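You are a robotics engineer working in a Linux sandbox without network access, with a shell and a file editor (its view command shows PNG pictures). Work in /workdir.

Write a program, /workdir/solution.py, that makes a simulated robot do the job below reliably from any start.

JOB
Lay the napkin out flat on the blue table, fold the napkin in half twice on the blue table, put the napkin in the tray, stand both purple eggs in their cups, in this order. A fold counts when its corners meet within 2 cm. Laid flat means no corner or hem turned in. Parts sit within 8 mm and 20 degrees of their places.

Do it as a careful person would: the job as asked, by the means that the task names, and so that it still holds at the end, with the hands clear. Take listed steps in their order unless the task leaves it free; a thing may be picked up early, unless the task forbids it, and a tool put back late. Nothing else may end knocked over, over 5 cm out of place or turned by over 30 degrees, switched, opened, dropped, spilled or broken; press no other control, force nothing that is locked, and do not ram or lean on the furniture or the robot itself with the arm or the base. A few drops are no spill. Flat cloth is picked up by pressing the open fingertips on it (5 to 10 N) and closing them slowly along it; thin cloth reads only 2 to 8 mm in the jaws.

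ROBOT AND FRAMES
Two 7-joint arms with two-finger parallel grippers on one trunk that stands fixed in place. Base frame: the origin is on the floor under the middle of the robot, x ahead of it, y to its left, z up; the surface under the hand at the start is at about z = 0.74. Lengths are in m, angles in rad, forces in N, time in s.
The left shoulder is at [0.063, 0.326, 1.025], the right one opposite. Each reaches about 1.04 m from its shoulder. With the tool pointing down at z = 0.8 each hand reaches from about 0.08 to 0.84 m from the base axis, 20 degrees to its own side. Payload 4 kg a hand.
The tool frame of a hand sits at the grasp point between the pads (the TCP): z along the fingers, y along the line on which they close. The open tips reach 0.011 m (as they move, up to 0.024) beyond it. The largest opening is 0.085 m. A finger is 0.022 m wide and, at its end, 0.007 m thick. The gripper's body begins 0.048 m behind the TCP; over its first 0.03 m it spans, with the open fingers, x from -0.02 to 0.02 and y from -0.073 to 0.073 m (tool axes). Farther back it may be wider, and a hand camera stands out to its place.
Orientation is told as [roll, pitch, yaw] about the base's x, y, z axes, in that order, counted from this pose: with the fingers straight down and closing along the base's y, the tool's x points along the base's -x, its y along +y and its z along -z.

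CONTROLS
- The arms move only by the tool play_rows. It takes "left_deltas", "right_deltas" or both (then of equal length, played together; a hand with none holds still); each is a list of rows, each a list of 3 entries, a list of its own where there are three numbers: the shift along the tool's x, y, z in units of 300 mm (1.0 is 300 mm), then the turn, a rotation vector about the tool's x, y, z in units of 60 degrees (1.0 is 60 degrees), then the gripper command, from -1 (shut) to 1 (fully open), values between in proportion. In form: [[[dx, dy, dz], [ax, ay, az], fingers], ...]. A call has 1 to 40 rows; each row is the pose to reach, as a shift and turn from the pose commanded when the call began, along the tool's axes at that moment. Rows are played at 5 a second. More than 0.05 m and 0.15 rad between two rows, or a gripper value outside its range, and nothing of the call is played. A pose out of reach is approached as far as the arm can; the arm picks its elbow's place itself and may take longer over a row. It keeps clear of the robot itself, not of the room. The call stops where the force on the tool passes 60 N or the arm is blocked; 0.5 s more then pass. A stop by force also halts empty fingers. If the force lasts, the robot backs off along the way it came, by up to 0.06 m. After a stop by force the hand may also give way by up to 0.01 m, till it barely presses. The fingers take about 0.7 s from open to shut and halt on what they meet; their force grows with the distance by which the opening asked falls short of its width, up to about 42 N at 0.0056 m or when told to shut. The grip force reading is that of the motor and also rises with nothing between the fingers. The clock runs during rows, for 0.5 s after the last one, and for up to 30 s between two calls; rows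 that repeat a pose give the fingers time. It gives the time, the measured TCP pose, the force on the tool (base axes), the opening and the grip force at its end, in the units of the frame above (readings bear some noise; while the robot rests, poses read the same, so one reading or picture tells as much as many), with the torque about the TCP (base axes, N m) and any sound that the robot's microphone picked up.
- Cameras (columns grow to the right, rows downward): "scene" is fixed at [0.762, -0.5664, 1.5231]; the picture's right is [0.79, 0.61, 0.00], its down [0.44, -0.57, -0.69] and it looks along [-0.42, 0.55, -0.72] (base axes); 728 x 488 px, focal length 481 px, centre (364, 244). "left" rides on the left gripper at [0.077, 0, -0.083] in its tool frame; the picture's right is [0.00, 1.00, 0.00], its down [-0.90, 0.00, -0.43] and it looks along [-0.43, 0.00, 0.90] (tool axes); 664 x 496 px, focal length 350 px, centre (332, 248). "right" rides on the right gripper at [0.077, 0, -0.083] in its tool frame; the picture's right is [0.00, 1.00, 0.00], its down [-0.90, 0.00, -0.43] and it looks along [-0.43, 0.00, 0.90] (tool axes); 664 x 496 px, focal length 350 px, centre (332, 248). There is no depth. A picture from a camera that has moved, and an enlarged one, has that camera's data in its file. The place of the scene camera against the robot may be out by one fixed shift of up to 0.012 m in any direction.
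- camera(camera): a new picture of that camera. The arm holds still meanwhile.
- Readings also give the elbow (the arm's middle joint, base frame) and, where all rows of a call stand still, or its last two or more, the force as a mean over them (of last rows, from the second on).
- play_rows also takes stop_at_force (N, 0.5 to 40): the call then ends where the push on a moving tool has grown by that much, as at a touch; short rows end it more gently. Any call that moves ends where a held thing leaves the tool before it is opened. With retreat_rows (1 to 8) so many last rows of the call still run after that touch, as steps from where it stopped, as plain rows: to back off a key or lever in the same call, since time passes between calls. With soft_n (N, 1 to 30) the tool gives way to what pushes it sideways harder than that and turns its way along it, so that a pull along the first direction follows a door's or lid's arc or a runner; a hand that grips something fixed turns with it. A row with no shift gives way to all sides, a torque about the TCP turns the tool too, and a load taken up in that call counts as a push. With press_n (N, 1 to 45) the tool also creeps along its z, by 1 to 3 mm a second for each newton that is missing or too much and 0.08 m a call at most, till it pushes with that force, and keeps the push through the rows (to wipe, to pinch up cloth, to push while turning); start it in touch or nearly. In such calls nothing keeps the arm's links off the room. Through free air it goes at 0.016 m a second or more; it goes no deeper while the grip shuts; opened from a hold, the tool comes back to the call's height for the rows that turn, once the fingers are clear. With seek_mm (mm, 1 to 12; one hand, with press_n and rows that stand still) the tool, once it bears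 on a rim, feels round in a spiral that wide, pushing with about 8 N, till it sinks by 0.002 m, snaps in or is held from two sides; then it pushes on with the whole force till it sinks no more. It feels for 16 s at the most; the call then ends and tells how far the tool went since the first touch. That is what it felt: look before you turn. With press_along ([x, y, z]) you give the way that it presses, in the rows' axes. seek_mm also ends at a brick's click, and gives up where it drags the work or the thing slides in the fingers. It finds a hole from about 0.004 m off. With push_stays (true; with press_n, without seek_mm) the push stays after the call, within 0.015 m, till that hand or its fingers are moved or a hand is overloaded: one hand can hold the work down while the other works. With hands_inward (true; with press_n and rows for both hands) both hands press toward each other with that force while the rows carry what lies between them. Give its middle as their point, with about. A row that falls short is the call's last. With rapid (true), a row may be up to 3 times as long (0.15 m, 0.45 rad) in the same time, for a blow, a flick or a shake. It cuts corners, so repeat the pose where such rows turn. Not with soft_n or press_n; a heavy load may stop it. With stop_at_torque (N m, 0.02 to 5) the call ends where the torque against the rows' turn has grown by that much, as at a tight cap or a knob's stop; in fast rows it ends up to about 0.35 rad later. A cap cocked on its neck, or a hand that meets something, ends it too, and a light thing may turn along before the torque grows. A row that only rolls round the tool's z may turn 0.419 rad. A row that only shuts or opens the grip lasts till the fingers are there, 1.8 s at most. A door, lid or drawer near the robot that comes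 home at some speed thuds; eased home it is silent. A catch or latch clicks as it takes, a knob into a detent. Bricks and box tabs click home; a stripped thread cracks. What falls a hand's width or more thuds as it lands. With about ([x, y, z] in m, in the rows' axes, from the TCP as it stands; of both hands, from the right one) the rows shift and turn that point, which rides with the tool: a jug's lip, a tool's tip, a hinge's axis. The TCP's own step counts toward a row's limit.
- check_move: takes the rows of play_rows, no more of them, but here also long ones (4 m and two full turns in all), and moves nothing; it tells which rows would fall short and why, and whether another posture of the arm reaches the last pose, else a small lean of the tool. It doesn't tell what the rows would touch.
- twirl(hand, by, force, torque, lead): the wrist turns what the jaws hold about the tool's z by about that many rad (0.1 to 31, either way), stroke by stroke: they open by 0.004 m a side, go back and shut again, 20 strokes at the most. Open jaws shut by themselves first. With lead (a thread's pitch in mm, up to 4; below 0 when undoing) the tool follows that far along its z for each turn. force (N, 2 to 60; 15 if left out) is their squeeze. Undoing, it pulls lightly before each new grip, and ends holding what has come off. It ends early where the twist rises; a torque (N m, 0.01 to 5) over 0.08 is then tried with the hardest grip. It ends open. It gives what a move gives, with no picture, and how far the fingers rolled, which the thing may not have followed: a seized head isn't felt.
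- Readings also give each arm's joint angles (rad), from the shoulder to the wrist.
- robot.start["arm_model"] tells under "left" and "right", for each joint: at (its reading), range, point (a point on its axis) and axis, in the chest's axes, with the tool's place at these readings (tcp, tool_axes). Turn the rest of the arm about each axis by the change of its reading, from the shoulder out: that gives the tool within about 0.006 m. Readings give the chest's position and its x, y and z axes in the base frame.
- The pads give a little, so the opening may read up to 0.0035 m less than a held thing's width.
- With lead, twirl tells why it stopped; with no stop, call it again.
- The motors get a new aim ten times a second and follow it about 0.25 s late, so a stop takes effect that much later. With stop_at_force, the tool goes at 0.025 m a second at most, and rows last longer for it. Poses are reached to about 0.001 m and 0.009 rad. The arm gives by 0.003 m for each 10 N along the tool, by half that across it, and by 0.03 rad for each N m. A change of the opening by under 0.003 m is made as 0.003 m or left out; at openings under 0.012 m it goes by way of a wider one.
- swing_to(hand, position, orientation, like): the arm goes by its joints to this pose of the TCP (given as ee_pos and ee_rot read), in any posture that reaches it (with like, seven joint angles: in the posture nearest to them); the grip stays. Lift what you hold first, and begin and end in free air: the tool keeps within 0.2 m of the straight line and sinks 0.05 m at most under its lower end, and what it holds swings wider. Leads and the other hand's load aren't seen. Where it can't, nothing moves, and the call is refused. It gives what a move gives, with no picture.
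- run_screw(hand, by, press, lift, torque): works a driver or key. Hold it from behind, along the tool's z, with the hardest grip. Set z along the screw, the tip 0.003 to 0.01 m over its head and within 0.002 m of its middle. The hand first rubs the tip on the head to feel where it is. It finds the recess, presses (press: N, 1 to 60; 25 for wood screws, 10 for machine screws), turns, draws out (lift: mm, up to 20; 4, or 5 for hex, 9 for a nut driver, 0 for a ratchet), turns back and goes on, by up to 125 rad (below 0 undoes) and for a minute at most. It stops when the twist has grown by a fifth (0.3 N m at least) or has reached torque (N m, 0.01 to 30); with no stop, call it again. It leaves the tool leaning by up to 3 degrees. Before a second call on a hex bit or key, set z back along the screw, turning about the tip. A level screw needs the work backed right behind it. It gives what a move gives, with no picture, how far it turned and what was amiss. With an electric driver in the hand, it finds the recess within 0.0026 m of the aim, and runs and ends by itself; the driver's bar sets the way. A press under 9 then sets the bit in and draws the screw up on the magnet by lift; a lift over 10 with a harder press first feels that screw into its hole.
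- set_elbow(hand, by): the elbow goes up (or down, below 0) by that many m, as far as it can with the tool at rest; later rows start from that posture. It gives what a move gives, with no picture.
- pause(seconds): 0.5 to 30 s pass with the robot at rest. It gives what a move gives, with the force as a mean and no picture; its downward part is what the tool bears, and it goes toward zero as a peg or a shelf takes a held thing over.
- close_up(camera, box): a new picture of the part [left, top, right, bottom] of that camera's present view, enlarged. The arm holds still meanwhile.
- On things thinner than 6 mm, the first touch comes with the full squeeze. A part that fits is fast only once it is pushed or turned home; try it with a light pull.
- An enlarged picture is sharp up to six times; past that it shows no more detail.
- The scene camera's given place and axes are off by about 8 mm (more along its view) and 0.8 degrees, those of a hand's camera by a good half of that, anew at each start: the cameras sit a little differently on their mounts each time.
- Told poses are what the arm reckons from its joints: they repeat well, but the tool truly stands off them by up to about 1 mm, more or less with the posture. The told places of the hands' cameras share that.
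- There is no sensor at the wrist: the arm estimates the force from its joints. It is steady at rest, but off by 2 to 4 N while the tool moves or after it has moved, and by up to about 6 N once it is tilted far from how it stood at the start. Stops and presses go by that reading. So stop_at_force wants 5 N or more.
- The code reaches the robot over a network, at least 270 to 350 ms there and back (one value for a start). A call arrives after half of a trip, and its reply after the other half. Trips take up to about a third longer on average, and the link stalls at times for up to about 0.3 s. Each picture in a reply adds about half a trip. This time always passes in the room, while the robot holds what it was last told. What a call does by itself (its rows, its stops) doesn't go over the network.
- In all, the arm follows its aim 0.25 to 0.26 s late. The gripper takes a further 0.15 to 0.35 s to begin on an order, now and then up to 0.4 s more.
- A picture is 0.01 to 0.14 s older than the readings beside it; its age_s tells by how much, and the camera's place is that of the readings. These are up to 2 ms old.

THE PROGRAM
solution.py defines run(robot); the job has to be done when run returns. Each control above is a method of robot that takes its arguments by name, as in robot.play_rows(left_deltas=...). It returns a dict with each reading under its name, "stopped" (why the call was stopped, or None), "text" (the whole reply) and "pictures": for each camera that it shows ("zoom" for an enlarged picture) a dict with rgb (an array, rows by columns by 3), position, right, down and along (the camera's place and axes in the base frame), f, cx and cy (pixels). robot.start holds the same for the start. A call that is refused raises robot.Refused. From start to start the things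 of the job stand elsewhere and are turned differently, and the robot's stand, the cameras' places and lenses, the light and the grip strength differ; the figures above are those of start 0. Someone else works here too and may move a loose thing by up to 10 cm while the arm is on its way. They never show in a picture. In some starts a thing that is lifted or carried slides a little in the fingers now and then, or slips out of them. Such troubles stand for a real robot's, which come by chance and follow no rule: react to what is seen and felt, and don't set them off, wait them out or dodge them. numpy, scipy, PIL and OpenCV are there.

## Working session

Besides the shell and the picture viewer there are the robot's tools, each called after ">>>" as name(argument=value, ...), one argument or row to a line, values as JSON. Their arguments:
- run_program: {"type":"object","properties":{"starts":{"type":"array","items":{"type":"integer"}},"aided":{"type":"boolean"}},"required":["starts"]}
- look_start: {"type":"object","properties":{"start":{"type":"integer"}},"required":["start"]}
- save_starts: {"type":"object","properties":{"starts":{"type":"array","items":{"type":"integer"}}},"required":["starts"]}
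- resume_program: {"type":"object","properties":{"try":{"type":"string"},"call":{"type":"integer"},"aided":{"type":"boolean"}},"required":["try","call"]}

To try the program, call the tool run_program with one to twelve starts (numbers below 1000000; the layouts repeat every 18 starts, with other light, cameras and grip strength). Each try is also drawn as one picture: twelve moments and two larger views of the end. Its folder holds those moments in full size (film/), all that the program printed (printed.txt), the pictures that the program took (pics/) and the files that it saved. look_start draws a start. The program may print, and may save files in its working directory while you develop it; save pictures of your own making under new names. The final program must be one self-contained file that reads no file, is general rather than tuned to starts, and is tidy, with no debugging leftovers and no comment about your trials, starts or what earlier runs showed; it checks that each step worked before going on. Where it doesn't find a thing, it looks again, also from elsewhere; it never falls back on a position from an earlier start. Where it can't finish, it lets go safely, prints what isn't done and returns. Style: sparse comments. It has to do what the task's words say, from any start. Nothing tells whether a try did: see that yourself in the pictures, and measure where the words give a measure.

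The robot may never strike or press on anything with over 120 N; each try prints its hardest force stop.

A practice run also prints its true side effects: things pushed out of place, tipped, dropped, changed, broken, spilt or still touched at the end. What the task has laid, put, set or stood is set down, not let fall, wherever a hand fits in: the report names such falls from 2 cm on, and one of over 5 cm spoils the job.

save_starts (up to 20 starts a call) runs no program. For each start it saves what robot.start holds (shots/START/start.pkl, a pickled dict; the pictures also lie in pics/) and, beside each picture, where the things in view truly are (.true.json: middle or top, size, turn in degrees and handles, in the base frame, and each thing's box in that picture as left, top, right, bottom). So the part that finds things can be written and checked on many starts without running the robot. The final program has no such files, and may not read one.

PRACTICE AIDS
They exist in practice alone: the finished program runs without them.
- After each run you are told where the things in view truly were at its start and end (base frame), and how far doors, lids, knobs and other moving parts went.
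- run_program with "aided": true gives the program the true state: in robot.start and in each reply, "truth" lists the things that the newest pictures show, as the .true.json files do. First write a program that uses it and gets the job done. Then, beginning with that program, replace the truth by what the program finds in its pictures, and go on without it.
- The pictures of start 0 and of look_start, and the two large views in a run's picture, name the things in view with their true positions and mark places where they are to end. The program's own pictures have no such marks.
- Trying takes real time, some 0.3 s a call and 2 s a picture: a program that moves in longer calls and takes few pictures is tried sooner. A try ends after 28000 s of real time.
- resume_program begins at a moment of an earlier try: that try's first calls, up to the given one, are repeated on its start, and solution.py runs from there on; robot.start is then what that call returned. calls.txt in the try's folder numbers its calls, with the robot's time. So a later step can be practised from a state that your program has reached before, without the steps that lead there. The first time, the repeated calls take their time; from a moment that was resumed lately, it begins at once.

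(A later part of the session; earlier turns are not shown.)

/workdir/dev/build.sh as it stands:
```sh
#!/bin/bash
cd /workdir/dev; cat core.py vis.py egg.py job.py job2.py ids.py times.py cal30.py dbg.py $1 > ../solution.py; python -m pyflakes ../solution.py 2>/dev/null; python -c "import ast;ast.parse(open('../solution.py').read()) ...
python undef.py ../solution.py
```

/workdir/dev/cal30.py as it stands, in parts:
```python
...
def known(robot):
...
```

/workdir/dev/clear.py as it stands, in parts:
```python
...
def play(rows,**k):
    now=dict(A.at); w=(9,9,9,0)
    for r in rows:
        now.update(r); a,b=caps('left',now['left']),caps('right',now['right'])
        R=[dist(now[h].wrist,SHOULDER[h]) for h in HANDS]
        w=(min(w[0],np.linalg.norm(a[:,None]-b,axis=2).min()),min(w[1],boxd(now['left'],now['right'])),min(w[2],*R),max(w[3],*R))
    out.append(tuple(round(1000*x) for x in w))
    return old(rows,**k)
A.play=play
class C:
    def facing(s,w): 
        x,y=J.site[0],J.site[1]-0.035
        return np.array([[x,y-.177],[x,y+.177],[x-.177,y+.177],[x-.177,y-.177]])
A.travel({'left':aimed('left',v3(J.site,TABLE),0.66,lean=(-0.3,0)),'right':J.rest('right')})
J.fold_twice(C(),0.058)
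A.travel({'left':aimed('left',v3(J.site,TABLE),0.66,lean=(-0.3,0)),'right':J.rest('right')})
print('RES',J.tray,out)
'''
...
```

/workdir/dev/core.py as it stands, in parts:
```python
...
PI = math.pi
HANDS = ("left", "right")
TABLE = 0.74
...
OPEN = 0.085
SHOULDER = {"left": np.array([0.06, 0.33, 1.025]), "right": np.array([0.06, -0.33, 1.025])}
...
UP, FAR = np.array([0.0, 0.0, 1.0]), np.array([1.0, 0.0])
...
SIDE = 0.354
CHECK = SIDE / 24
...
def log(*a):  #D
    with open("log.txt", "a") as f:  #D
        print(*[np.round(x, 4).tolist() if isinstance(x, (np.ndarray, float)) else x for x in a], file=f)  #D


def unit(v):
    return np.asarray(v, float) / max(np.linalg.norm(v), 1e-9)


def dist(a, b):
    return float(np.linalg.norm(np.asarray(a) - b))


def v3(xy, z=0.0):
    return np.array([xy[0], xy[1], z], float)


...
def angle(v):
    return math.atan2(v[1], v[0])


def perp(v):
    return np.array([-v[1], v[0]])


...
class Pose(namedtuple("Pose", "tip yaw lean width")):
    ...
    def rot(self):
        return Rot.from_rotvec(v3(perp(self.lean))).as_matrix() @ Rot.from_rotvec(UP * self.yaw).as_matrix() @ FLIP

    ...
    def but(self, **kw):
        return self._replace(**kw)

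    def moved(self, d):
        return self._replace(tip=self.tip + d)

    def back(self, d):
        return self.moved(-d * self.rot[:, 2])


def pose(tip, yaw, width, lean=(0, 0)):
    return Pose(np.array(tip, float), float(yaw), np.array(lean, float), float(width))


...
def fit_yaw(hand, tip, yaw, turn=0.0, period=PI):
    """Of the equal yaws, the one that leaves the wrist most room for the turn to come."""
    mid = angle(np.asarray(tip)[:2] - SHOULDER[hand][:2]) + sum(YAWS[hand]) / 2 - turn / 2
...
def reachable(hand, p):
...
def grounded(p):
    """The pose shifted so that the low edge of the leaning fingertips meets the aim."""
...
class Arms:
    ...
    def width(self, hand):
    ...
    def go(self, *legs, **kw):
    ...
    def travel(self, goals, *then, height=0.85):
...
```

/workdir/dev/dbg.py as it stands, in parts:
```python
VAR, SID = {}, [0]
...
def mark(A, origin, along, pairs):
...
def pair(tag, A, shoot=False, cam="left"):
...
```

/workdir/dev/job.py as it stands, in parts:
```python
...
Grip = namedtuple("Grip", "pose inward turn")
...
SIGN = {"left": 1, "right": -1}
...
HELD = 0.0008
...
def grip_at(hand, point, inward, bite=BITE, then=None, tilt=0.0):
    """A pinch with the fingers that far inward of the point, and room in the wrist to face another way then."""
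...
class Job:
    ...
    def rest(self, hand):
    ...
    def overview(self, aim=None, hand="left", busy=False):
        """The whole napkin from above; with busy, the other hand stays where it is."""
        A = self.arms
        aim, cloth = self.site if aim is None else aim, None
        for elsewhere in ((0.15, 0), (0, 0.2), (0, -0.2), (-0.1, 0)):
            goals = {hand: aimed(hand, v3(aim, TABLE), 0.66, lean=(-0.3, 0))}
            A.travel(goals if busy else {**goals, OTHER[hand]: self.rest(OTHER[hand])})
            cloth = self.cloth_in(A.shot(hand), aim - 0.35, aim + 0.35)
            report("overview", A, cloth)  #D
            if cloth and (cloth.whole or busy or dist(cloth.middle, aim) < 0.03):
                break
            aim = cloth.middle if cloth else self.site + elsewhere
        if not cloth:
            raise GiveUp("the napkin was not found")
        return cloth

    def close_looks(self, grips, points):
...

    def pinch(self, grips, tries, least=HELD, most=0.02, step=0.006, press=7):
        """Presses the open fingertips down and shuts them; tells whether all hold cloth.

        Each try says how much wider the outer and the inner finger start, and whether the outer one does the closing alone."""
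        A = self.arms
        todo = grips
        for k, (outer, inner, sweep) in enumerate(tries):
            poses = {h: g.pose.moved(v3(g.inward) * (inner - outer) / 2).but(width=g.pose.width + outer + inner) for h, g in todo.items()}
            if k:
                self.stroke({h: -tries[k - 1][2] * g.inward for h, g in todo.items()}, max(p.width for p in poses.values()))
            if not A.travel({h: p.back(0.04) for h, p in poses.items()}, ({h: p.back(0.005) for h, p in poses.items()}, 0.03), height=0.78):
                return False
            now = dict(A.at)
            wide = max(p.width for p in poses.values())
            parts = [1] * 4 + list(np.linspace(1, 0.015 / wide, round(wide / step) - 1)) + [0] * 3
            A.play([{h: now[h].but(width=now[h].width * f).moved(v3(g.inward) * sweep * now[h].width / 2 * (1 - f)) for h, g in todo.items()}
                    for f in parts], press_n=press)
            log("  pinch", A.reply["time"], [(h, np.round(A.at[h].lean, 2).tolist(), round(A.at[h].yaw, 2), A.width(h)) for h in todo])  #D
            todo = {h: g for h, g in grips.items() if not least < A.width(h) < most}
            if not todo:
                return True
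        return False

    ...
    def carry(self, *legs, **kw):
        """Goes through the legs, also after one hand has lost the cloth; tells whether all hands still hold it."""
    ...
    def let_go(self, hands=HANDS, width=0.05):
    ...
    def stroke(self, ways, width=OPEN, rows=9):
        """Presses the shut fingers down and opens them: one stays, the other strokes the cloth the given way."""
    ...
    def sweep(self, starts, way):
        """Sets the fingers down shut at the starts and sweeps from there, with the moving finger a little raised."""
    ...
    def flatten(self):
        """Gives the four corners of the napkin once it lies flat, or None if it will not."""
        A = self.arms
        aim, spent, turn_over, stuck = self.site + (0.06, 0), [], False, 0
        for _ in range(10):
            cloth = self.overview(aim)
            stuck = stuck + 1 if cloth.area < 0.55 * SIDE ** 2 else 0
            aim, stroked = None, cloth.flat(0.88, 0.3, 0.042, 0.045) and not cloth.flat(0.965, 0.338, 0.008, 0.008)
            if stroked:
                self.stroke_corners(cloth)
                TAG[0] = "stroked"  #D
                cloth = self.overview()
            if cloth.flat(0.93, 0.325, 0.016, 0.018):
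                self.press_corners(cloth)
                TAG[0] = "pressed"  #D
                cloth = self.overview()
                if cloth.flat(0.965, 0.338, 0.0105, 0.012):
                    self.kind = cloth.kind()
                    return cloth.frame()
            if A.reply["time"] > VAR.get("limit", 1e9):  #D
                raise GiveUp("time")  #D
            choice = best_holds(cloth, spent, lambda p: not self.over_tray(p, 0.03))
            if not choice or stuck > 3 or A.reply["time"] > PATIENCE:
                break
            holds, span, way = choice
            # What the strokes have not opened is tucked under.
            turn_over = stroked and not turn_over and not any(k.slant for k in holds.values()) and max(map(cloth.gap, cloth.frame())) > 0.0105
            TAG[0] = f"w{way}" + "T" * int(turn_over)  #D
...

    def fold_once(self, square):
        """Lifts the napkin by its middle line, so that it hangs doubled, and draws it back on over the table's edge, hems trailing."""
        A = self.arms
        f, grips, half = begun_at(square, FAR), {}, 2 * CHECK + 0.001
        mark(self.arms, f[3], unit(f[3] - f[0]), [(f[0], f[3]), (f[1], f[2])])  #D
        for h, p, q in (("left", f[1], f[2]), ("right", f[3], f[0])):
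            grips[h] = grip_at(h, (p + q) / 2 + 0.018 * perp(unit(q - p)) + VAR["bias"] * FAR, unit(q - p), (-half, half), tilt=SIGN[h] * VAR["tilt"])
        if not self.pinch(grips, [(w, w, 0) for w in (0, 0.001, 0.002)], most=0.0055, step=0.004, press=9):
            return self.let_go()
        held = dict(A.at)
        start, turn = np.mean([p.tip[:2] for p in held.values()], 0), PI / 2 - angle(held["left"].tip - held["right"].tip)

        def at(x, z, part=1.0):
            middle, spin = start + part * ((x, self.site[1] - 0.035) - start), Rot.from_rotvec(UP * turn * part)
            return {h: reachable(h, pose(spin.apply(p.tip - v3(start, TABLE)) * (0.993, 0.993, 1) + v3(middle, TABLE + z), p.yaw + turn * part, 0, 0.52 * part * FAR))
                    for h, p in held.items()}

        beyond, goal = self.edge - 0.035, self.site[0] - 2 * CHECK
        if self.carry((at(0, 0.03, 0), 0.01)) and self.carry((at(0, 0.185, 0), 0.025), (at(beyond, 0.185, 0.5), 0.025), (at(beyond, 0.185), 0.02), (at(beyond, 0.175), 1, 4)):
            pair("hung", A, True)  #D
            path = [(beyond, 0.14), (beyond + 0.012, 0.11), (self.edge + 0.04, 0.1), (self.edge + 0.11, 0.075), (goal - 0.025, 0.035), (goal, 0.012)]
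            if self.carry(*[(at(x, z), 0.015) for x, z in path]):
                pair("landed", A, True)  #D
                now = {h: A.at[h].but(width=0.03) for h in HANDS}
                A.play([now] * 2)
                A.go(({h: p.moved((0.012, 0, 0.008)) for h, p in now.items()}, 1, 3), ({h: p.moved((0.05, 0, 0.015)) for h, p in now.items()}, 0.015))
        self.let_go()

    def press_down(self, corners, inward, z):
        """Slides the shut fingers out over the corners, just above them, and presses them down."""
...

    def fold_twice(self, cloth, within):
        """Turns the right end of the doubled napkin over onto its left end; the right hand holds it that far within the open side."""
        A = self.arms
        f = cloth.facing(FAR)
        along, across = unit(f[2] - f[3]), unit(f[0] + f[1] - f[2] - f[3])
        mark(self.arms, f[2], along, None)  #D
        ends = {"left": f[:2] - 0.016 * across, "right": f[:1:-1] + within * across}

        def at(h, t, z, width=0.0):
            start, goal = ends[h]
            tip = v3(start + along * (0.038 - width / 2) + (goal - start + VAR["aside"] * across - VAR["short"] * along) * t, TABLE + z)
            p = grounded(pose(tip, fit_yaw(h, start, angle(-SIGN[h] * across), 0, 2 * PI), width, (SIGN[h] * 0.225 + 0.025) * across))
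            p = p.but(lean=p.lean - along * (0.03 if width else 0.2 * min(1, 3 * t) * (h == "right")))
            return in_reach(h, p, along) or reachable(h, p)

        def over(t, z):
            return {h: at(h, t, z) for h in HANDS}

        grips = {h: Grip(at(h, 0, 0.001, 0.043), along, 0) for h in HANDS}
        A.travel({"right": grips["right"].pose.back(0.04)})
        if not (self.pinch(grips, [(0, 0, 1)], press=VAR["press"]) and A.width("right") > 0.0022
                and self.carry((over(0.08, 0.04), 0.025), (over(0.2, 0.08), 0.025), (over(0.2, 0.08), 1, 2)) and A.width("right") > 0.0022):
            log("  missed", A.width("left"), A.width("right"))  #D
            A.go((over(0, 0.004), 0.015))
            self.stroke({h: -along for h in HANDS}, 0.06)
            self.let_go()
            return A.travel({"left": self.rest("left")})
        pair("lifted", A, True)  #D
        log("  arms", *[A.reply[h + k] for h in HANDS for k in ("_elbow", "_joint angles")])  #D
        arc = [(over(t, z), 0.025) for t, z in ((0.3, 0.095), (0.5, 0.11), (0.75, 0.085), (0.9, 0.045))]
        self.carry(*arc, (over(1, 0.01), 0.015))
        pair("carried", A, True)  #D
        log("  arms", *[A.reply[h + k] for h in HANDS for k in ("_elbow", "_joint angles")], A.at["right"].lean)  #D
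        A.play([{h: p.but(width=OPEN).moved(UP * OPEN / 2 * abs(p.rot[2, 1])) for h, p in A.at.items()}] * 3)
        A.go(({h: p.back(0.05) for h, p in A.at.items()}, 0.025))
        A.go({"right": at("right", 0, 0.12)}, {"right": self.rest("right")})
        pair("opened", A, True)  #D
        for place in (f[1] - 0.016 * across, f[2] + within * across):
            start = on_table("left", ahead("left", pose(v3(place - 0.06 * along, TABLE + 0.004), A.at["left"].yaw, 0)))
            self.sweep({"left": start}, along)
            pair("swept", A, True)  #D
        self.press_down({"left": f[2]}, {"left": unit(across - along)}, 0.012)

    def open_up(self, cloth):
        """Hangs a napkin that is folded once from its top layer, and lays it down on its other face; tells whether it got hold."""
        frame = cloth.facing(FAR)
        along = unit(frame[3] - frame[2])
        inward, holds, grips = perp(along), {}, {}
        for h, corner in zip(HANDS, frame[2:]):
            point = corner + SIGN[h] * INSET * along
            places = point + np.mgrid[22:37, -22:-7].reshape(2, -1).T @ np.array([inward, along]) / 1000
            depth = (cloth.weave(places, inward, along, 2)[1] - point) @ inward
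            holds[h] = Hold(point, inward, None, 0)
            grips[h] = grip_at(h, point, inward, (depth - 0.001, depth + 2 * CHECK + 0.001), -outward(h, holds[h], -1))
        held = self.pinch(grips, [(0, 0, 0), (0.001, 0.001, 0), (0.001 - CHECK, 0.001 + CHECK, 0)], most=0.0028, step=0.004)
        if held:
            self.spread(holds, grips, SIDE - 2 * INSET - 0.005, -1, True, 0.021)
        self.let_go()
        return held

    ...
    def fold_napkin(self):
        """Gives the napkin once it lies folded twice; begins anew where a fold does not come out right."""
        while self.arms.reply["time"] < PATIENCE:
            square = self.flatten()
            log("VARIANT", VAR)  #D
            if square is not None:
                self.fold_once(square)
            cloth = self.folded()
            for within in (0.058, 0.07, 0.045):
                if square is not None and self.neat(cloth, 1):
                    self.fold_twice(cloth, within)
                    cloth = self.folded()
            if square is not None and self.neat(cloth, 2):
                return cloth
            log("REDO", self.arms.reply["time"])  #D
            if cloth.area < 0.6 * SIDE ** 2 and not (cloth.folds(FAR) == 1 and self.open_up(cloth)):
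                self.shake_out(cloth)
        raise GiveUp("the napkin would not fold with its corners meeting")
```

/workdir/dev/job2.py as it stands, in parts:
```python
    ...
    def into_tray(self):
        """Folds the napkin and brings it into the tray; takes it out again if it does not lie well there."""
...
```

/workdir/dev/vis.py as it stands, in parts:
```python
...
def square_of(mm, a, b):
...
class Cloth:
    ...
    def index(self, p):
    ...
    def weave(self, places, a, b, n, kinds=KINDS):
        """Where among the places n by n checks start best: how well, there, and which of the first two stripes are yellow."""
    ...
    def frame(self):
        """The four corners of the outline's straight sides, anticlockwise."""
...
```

```bash
cd /workdir/dev && cp job.py job_v78.py && python - <<'E'
s=open('job.py').read()
s=s.replace('''    def pinch(self, grips, tries, least=HELD, most=0.02, step=0.006, press=7):
        """Presses the open fingertips down and shuts them; tells whether all hold cloth.
''','''    def pinch(self, grips, tries, most=0.02, step=0.006, press=7, eased=False):
        """Presses the open fingertips down and shuts them, if eased the last bit just off the table; tells whether all hold cloth.
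''')
s=s.replace("round(wide / step) - 1)) + [0] * 3\n","round(wide / step) - 1)) + [0] * 3 * (not eased)\n")
s=s.replace('''                    for f in parts], press_n=press)
''','''                    for f in parts], press_n=press)
            if eased:
                A.play([{h: A.at[h].moved(VAR["ease"] * UP).but(width=0) for h in todo}] * 4)
''')
s=s.replace("if not least < A.width(h) < most}","if not HELD < A.width(h) < most}")
s=s.replace('''                    return cloth.frame()
            if A.reply''','''                    return cloth
            if A.reply''').replace("Gives the four corners of the napkin once","Gives the napkin once")
a=s.index('    def fold_once(self, square):'); b=s.index("        held = dict(A.at)\n        start, turn")
s=s[:a]+'''    def fold_once(self, cloth):
        """Lifts the napkin by its middle line, so that it hangs doubled, and draws it back on over the table's edge, hems trailing."""
        A = self.arms
        f, grips, half = cloth.facing(FAR), {}, VAR["half"] * CHECK
        mark(self.arms, f[3], unit(f[3] - f[0]), [(f[0], f[3]), (f[1], f[2])])  #D
        for h, p, q in (("left", f[1], f[2]), ("right", f[3], f[0])):
            along, inward = unit(q - p), perp(unit(q - p))
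            middle = cloth.weave((p + q) / 2 + CHECK * (inward - along) + square_of(6, along, inward), along, inward, 2)[1] + CHECK * (along - inward)
            log("  middle", np.rint(1000 * (middle - (p + q) / 2)))  #D
            grips[h] = grip_at(h, middle + 0.018 * inward, along, (-half, half))
        if not self.pinch(grips, [(w, w, 0) for w in (0, 0, CHECK)], most=0.007, step=0.004, press=8, eased=True):
            return self.let_go()
'''+s[b:]
s=s.replace("beyond, goal = self.edge - 0.035, self.site[0] - 2 * CHECK","beyond, goal = self.edge - 0.035, max(self.edge + 0.04, 0.295) + SIDE / 2 - CHECK")
s=s.replace("self.carry((at(0, 0.185, 0), 0.025), (at(beyond, 0.185, 0.5), 0.025), (at(beyond, 0.185), 0.02), (at(beyond, 0.175), 1, 4))","self.carry((at(0, 0.2, 0), 0.025), (at(beyond, 0.2, 0.5), 0.025), (at(beyond, 0.2), 0.02), (at(beyond, 0.19), 1, 4))")
s=s.replace("path = [(beyond, 0.14), (beyond + 0.012, 0.11), (self.edge + 0.04, 0.1), (self.edge + 0.11, 0.075), (goal - 0.025, 0.035), (goal, 0.012)]","path = [(beyond, 0.15), (beyond + 0.012, 0.12), (self.edge + 0.04, 0.11), (self.edge + 0.11, 0.08), (goal - 0.025, 0.03), (goal, 0.01)]")
s=s.replace("0.52 * part * FAR))","part * np.clip(2.5 * (0.45 - x), 0.25, 0.52) * FAR))")
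a=s.index('    def fold_twice(self, cloth, within):'); b=s.index('    def open_up(')
s=s[:a]+'''    def fold_twice(self, cloth, within):
        """Turns the right end of the doubled napkin over onto its left end; the left hand holds it that far within the open side."""
        A = self.arms
        f = cloth.facing(FAR)
        along, across = unit(f[2] - f[3]), unit(f[0] + f[1] - f[2] - f[3])
        mark(self.arms, f[2], along, None)  #D
        ends = {"left": f[:1:-1] + within * across, "right": f[:2] - 0.016 * across}

        def at(h, t, z, width=0.0):
            start, goal = ends[h]
            tip = v3(start + along * (0.038 - width / 2) + (goal - start + VAR["aside"] * across - VAR["short"] * along) * t, TABLE + z)
            p = grounded(pose(tip, fit_yaw(h, start, angle(-across), 0, 2 * PI), width, (0.1 - SIGN[h] * 0.27) * across))
            return reachable(h, p.but(lean=p.lean - along * (VAR["tilt"] if width else 0.35 * t * (h == "right"))))

        def over(t, z):
            return {h: at(h, t, z) for h in HANDS}

        grips = {h: Grip(at(h, 0, 0.001, 0.043), along, 0) for h in HANDS}
        A.travel({"right": grips["right"].pose.back(0.04)})
        if not (self.pinch(grips, [(0, 0, 1)], press=VAR["press"]) and A.width("left") > 0.0022
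                and self.carry((over(0.08, 0.04), 0.025), (over(0.2, 0.08), 0.025), (over(0.2, 0.08), 1, 2)) and A.width("left") > 0.0022):
            log("  missed", A.width("left"), A.width("right"))  #D
            A.go((over(0, 0.004), 0.015))
            self.stroke({h: -along for h in HANDS}, 0.06)
            return self.let_go()
        pair("lifted", A, True)  #D
        arc = [(over(t, z), 0.025) for t, z in ((0.3, 0.095), (0.5, 0.11), (0.75, 0.085), (0.9, 0.045))]
        self.carry(*arc, (over(1, 0.01), 0.015))
        pair("carried", A, True)  #D
        log("  arms", *[A.reply[h + k] for h in HANDS for k in ("_elbow", "_joint angles")], A.at["right"].lean)  #D
        right = A.at["right"].but(width=0.03)
        A.play([{"left": A.at["left"].but(width=OPEN), "right": right.moved(0.015 * abs(right.rot[2, 1]) * UP)}] * 3)
        A.go(({h: reachable(h, p.moved(0.05 * UP)) for h, p in A.at.items()}, 0.025))
        A.go({"right": self.rest("right")})
        pair("opened", A, True)  #D
        for h in ("right", "left"):
            self.sweep({"left": pose(v3(ends[h][1] - 0.06 * along - SIGN[h] * -0.008 * across, TABLE + 0.004), A.at["left"].yaw, 0)}, along)
            pair("swept", A, True)  #D
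        self.press_down({"left": f[2]}, {"left": unit(across - along)}, 0.012)

'''+s[b:]
s=s.replace(" - SIGN[h] * -0.008 * across"," + SIGN[h] * 0.008 * across")
open('job.py','w').write(s)
E
cat > m10.py <<'E'


def main(robot):
    J, A, sid = known(robot)
    VAR.update(limit=300, accept=1, edge=1, short=0.072, aside=0.003, press=8, tilt=0.04, half=1.35, ease=0.0015)
    J.shake_out = J.open_up = J.look_at_tray = lambda *cloth: 1 / 0
    try:
        J.into_tray()
    except ZeroDivisionError:
        pass
E
./build.sh m10.py
sed -i 's/^VAR.update.*/VAR.update(short=0.072, aside=0.003, press=8, tilt=0.04)/; s/x,y=J.site\[0\],J.site\[1\]-0.035/x,y=max(J.edge+0.04,0.295)+0.177,J.site[1]-0.035/' clear.py
sed -i "s/^print('RES',J.tray,out)/print('RES',J.tray,out[2:9],LE)/; s/^out=\[\]/out=[];LE=[]/; s/^    return old(rows,\*\*k)/    LE[:]=max([LE or [0,0]]+[np.round(r['right'].lean,2).tolist() for r in rows if 'right' in r],key=lambda l:-l[1])\n    return old(rows,**k)/" clear.py
python clear.py 16 9 15 3 8 0
```

```text
undefined: {}
16 ['RES[0.402-0.28][(161,0,496,618),(180,0,486,567),(181,0,444,596),(183,0,282,664),(234,1,282,665),(234,1,285,668),(240,12,296,643)][0.37,-0.35]'] 
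9 ['RES[0.402-0.08][(187,0,345,675),(187,0,331,677),(188,0,313,703),(208,0,266,705),(237,4,266,704),(237,5,270,704),(251,6,281,680)][0.21,-0.66]'] 
15 ['RES[0.552-0.08][(162,0,415,713),(162,0,403,717),(171,0,389,709),(189,0,353,704),(241,0,353,702),(241,0,356,702),(253,12,364,679)][0.06,-0.83]'] 
3 ['RES[0.552-0.13][(147,0,444,718),(147,0,432,717),(158,0,411,710),(189,0,345,705),(230,0,345,703),(230,0,348,704),(241,2,357,682)][0.12,-0.7]'] 
8 ['RES[0.502-0.28][(151,0,516,632),(173,0,509,605),(165,0,468,633),(168,0,319,697),(234,1,319,697),(234,1,323,701),(238,8,332,673)][0.37,-0.35]'] 
0 ['RES[0.452-0.18][(182,0,419,617),(188,0,404,616),(185,0,371,651),(192,0,255,704),(231,5,255,705),(231,5,259,705),(240,8,270,679)][0.32,-0.44]'] 
```

```bash
cd /workdir/dev && python - <<'E'
s=open('job.py').read()
a=s.index('        ends = {"left": f[:1:-1] + within'); b=s.index('        def over(t, z):\n            return {h: at(h, t, z)')
s=s[:a]+'''        ends = {"left": f[:2] - within * across, "right": f[:2] - 0.016 * across}
        # The hands stand one behind the other, so they lean apart.
        back = 0.17 + np.clip(3 * (dist(f[0] + 0.1 * across, SHOULDER["right"][:2]) - 0.675), 0, 0.25)

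        def at(h, t, z, width=0.0):
            start, goal = ends[h]
            tip = v3(start + along * (0.038 - width / 2) + (goal - start + VAR["aside"] * across - VAR["short"] * along) * t, TABLE + z)
            p = grounded(pose(tip, fit_yaw(h, start, angle(-across), 0, 2 * PI), width, (0.55 * (h == "right") - back) * across))
            p = reachable(h, p.but(lean=p.lean - along * (VAR["tilt"] if width else 0.35 * t * (h == "right"))))
            return p.moved(0.02 * t * abs(p.rot[2, 1]) * UP)

'''+s[b:]
s=s.replace("the left hand holds it that far within the open side.","the left hand holds it that far from the crease.")
s=s.replace('''        right = A.at["right"].but(width=0.03)
        A.play([{"left": A.at["left"].but(width=OPEN), "right": right.moved(0.015 * abs(right.rot[2, 1]) * UP)}] * 3)
''','''        A.play([{"left": A.at["left"].but(width=OPEN), "right": A.at["right"].but(width=0.035)}] * 3)
''')
s=s.replace("for within in (0.058, 0.07, 0.045):","for within in (0.121, 0.135, 0.121):")
open('job.py','w').write(s)
E
./build.sh m10.py; sed -i 's/C(),0.058/C(),0.121/' clear.py; python clear.py 16 9 15 3 8 0
```

```text
undefined: {}
16 ['RES[0.402-0.28][(160,0,496,618),(179,0,485,570),(183,0,443,599),(185,0,280,667),(238,1,280,667),(238,1,284,671),(244,14,294,645)][0.38,-0.35]'] 
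9 ['RES[0.402-0.08][(189,0,344,677),(189,0,329,679),(190,0,311,705),(212,0,264,705),(240,7,264,704),(240,7,268,703),(254,8,279,680)][0.21,-0.67]'] 
15 ['RES[0.552-0.08][(184,3,363,701),(183,3,353,706),(187,0,334,704),(205,0,293,705),(235,5,294,702),(235,5,296,704),(248,8,305,682)][-0.03,-0.71]'] 
3 ['RES[0.552-0.13][(168,1,418,696),(168,1,406,698),(171,0,382,704),(194,0,311,705),(231,6,311,703),(231,6,314,702),(242,3,323,680)][0.07,-0.65]'] 
8 ['RES[0.502-0.28][(151,0,516,632),(173,0,507,608),(167,0,467,635),(170,0,317,700),(238,1,317,700),(238,1,321,704),(241,11,330,676)][0.38,-0.35]'] 
0 ['RES[0.452-0.18][(184,0,418,620),(190,0,402,619),(187,0,369,653),(195,0,253,704),(234,6,253,704),(234,7,257,704),(244,10,269,679)][0.33,-0.44]'] 
```

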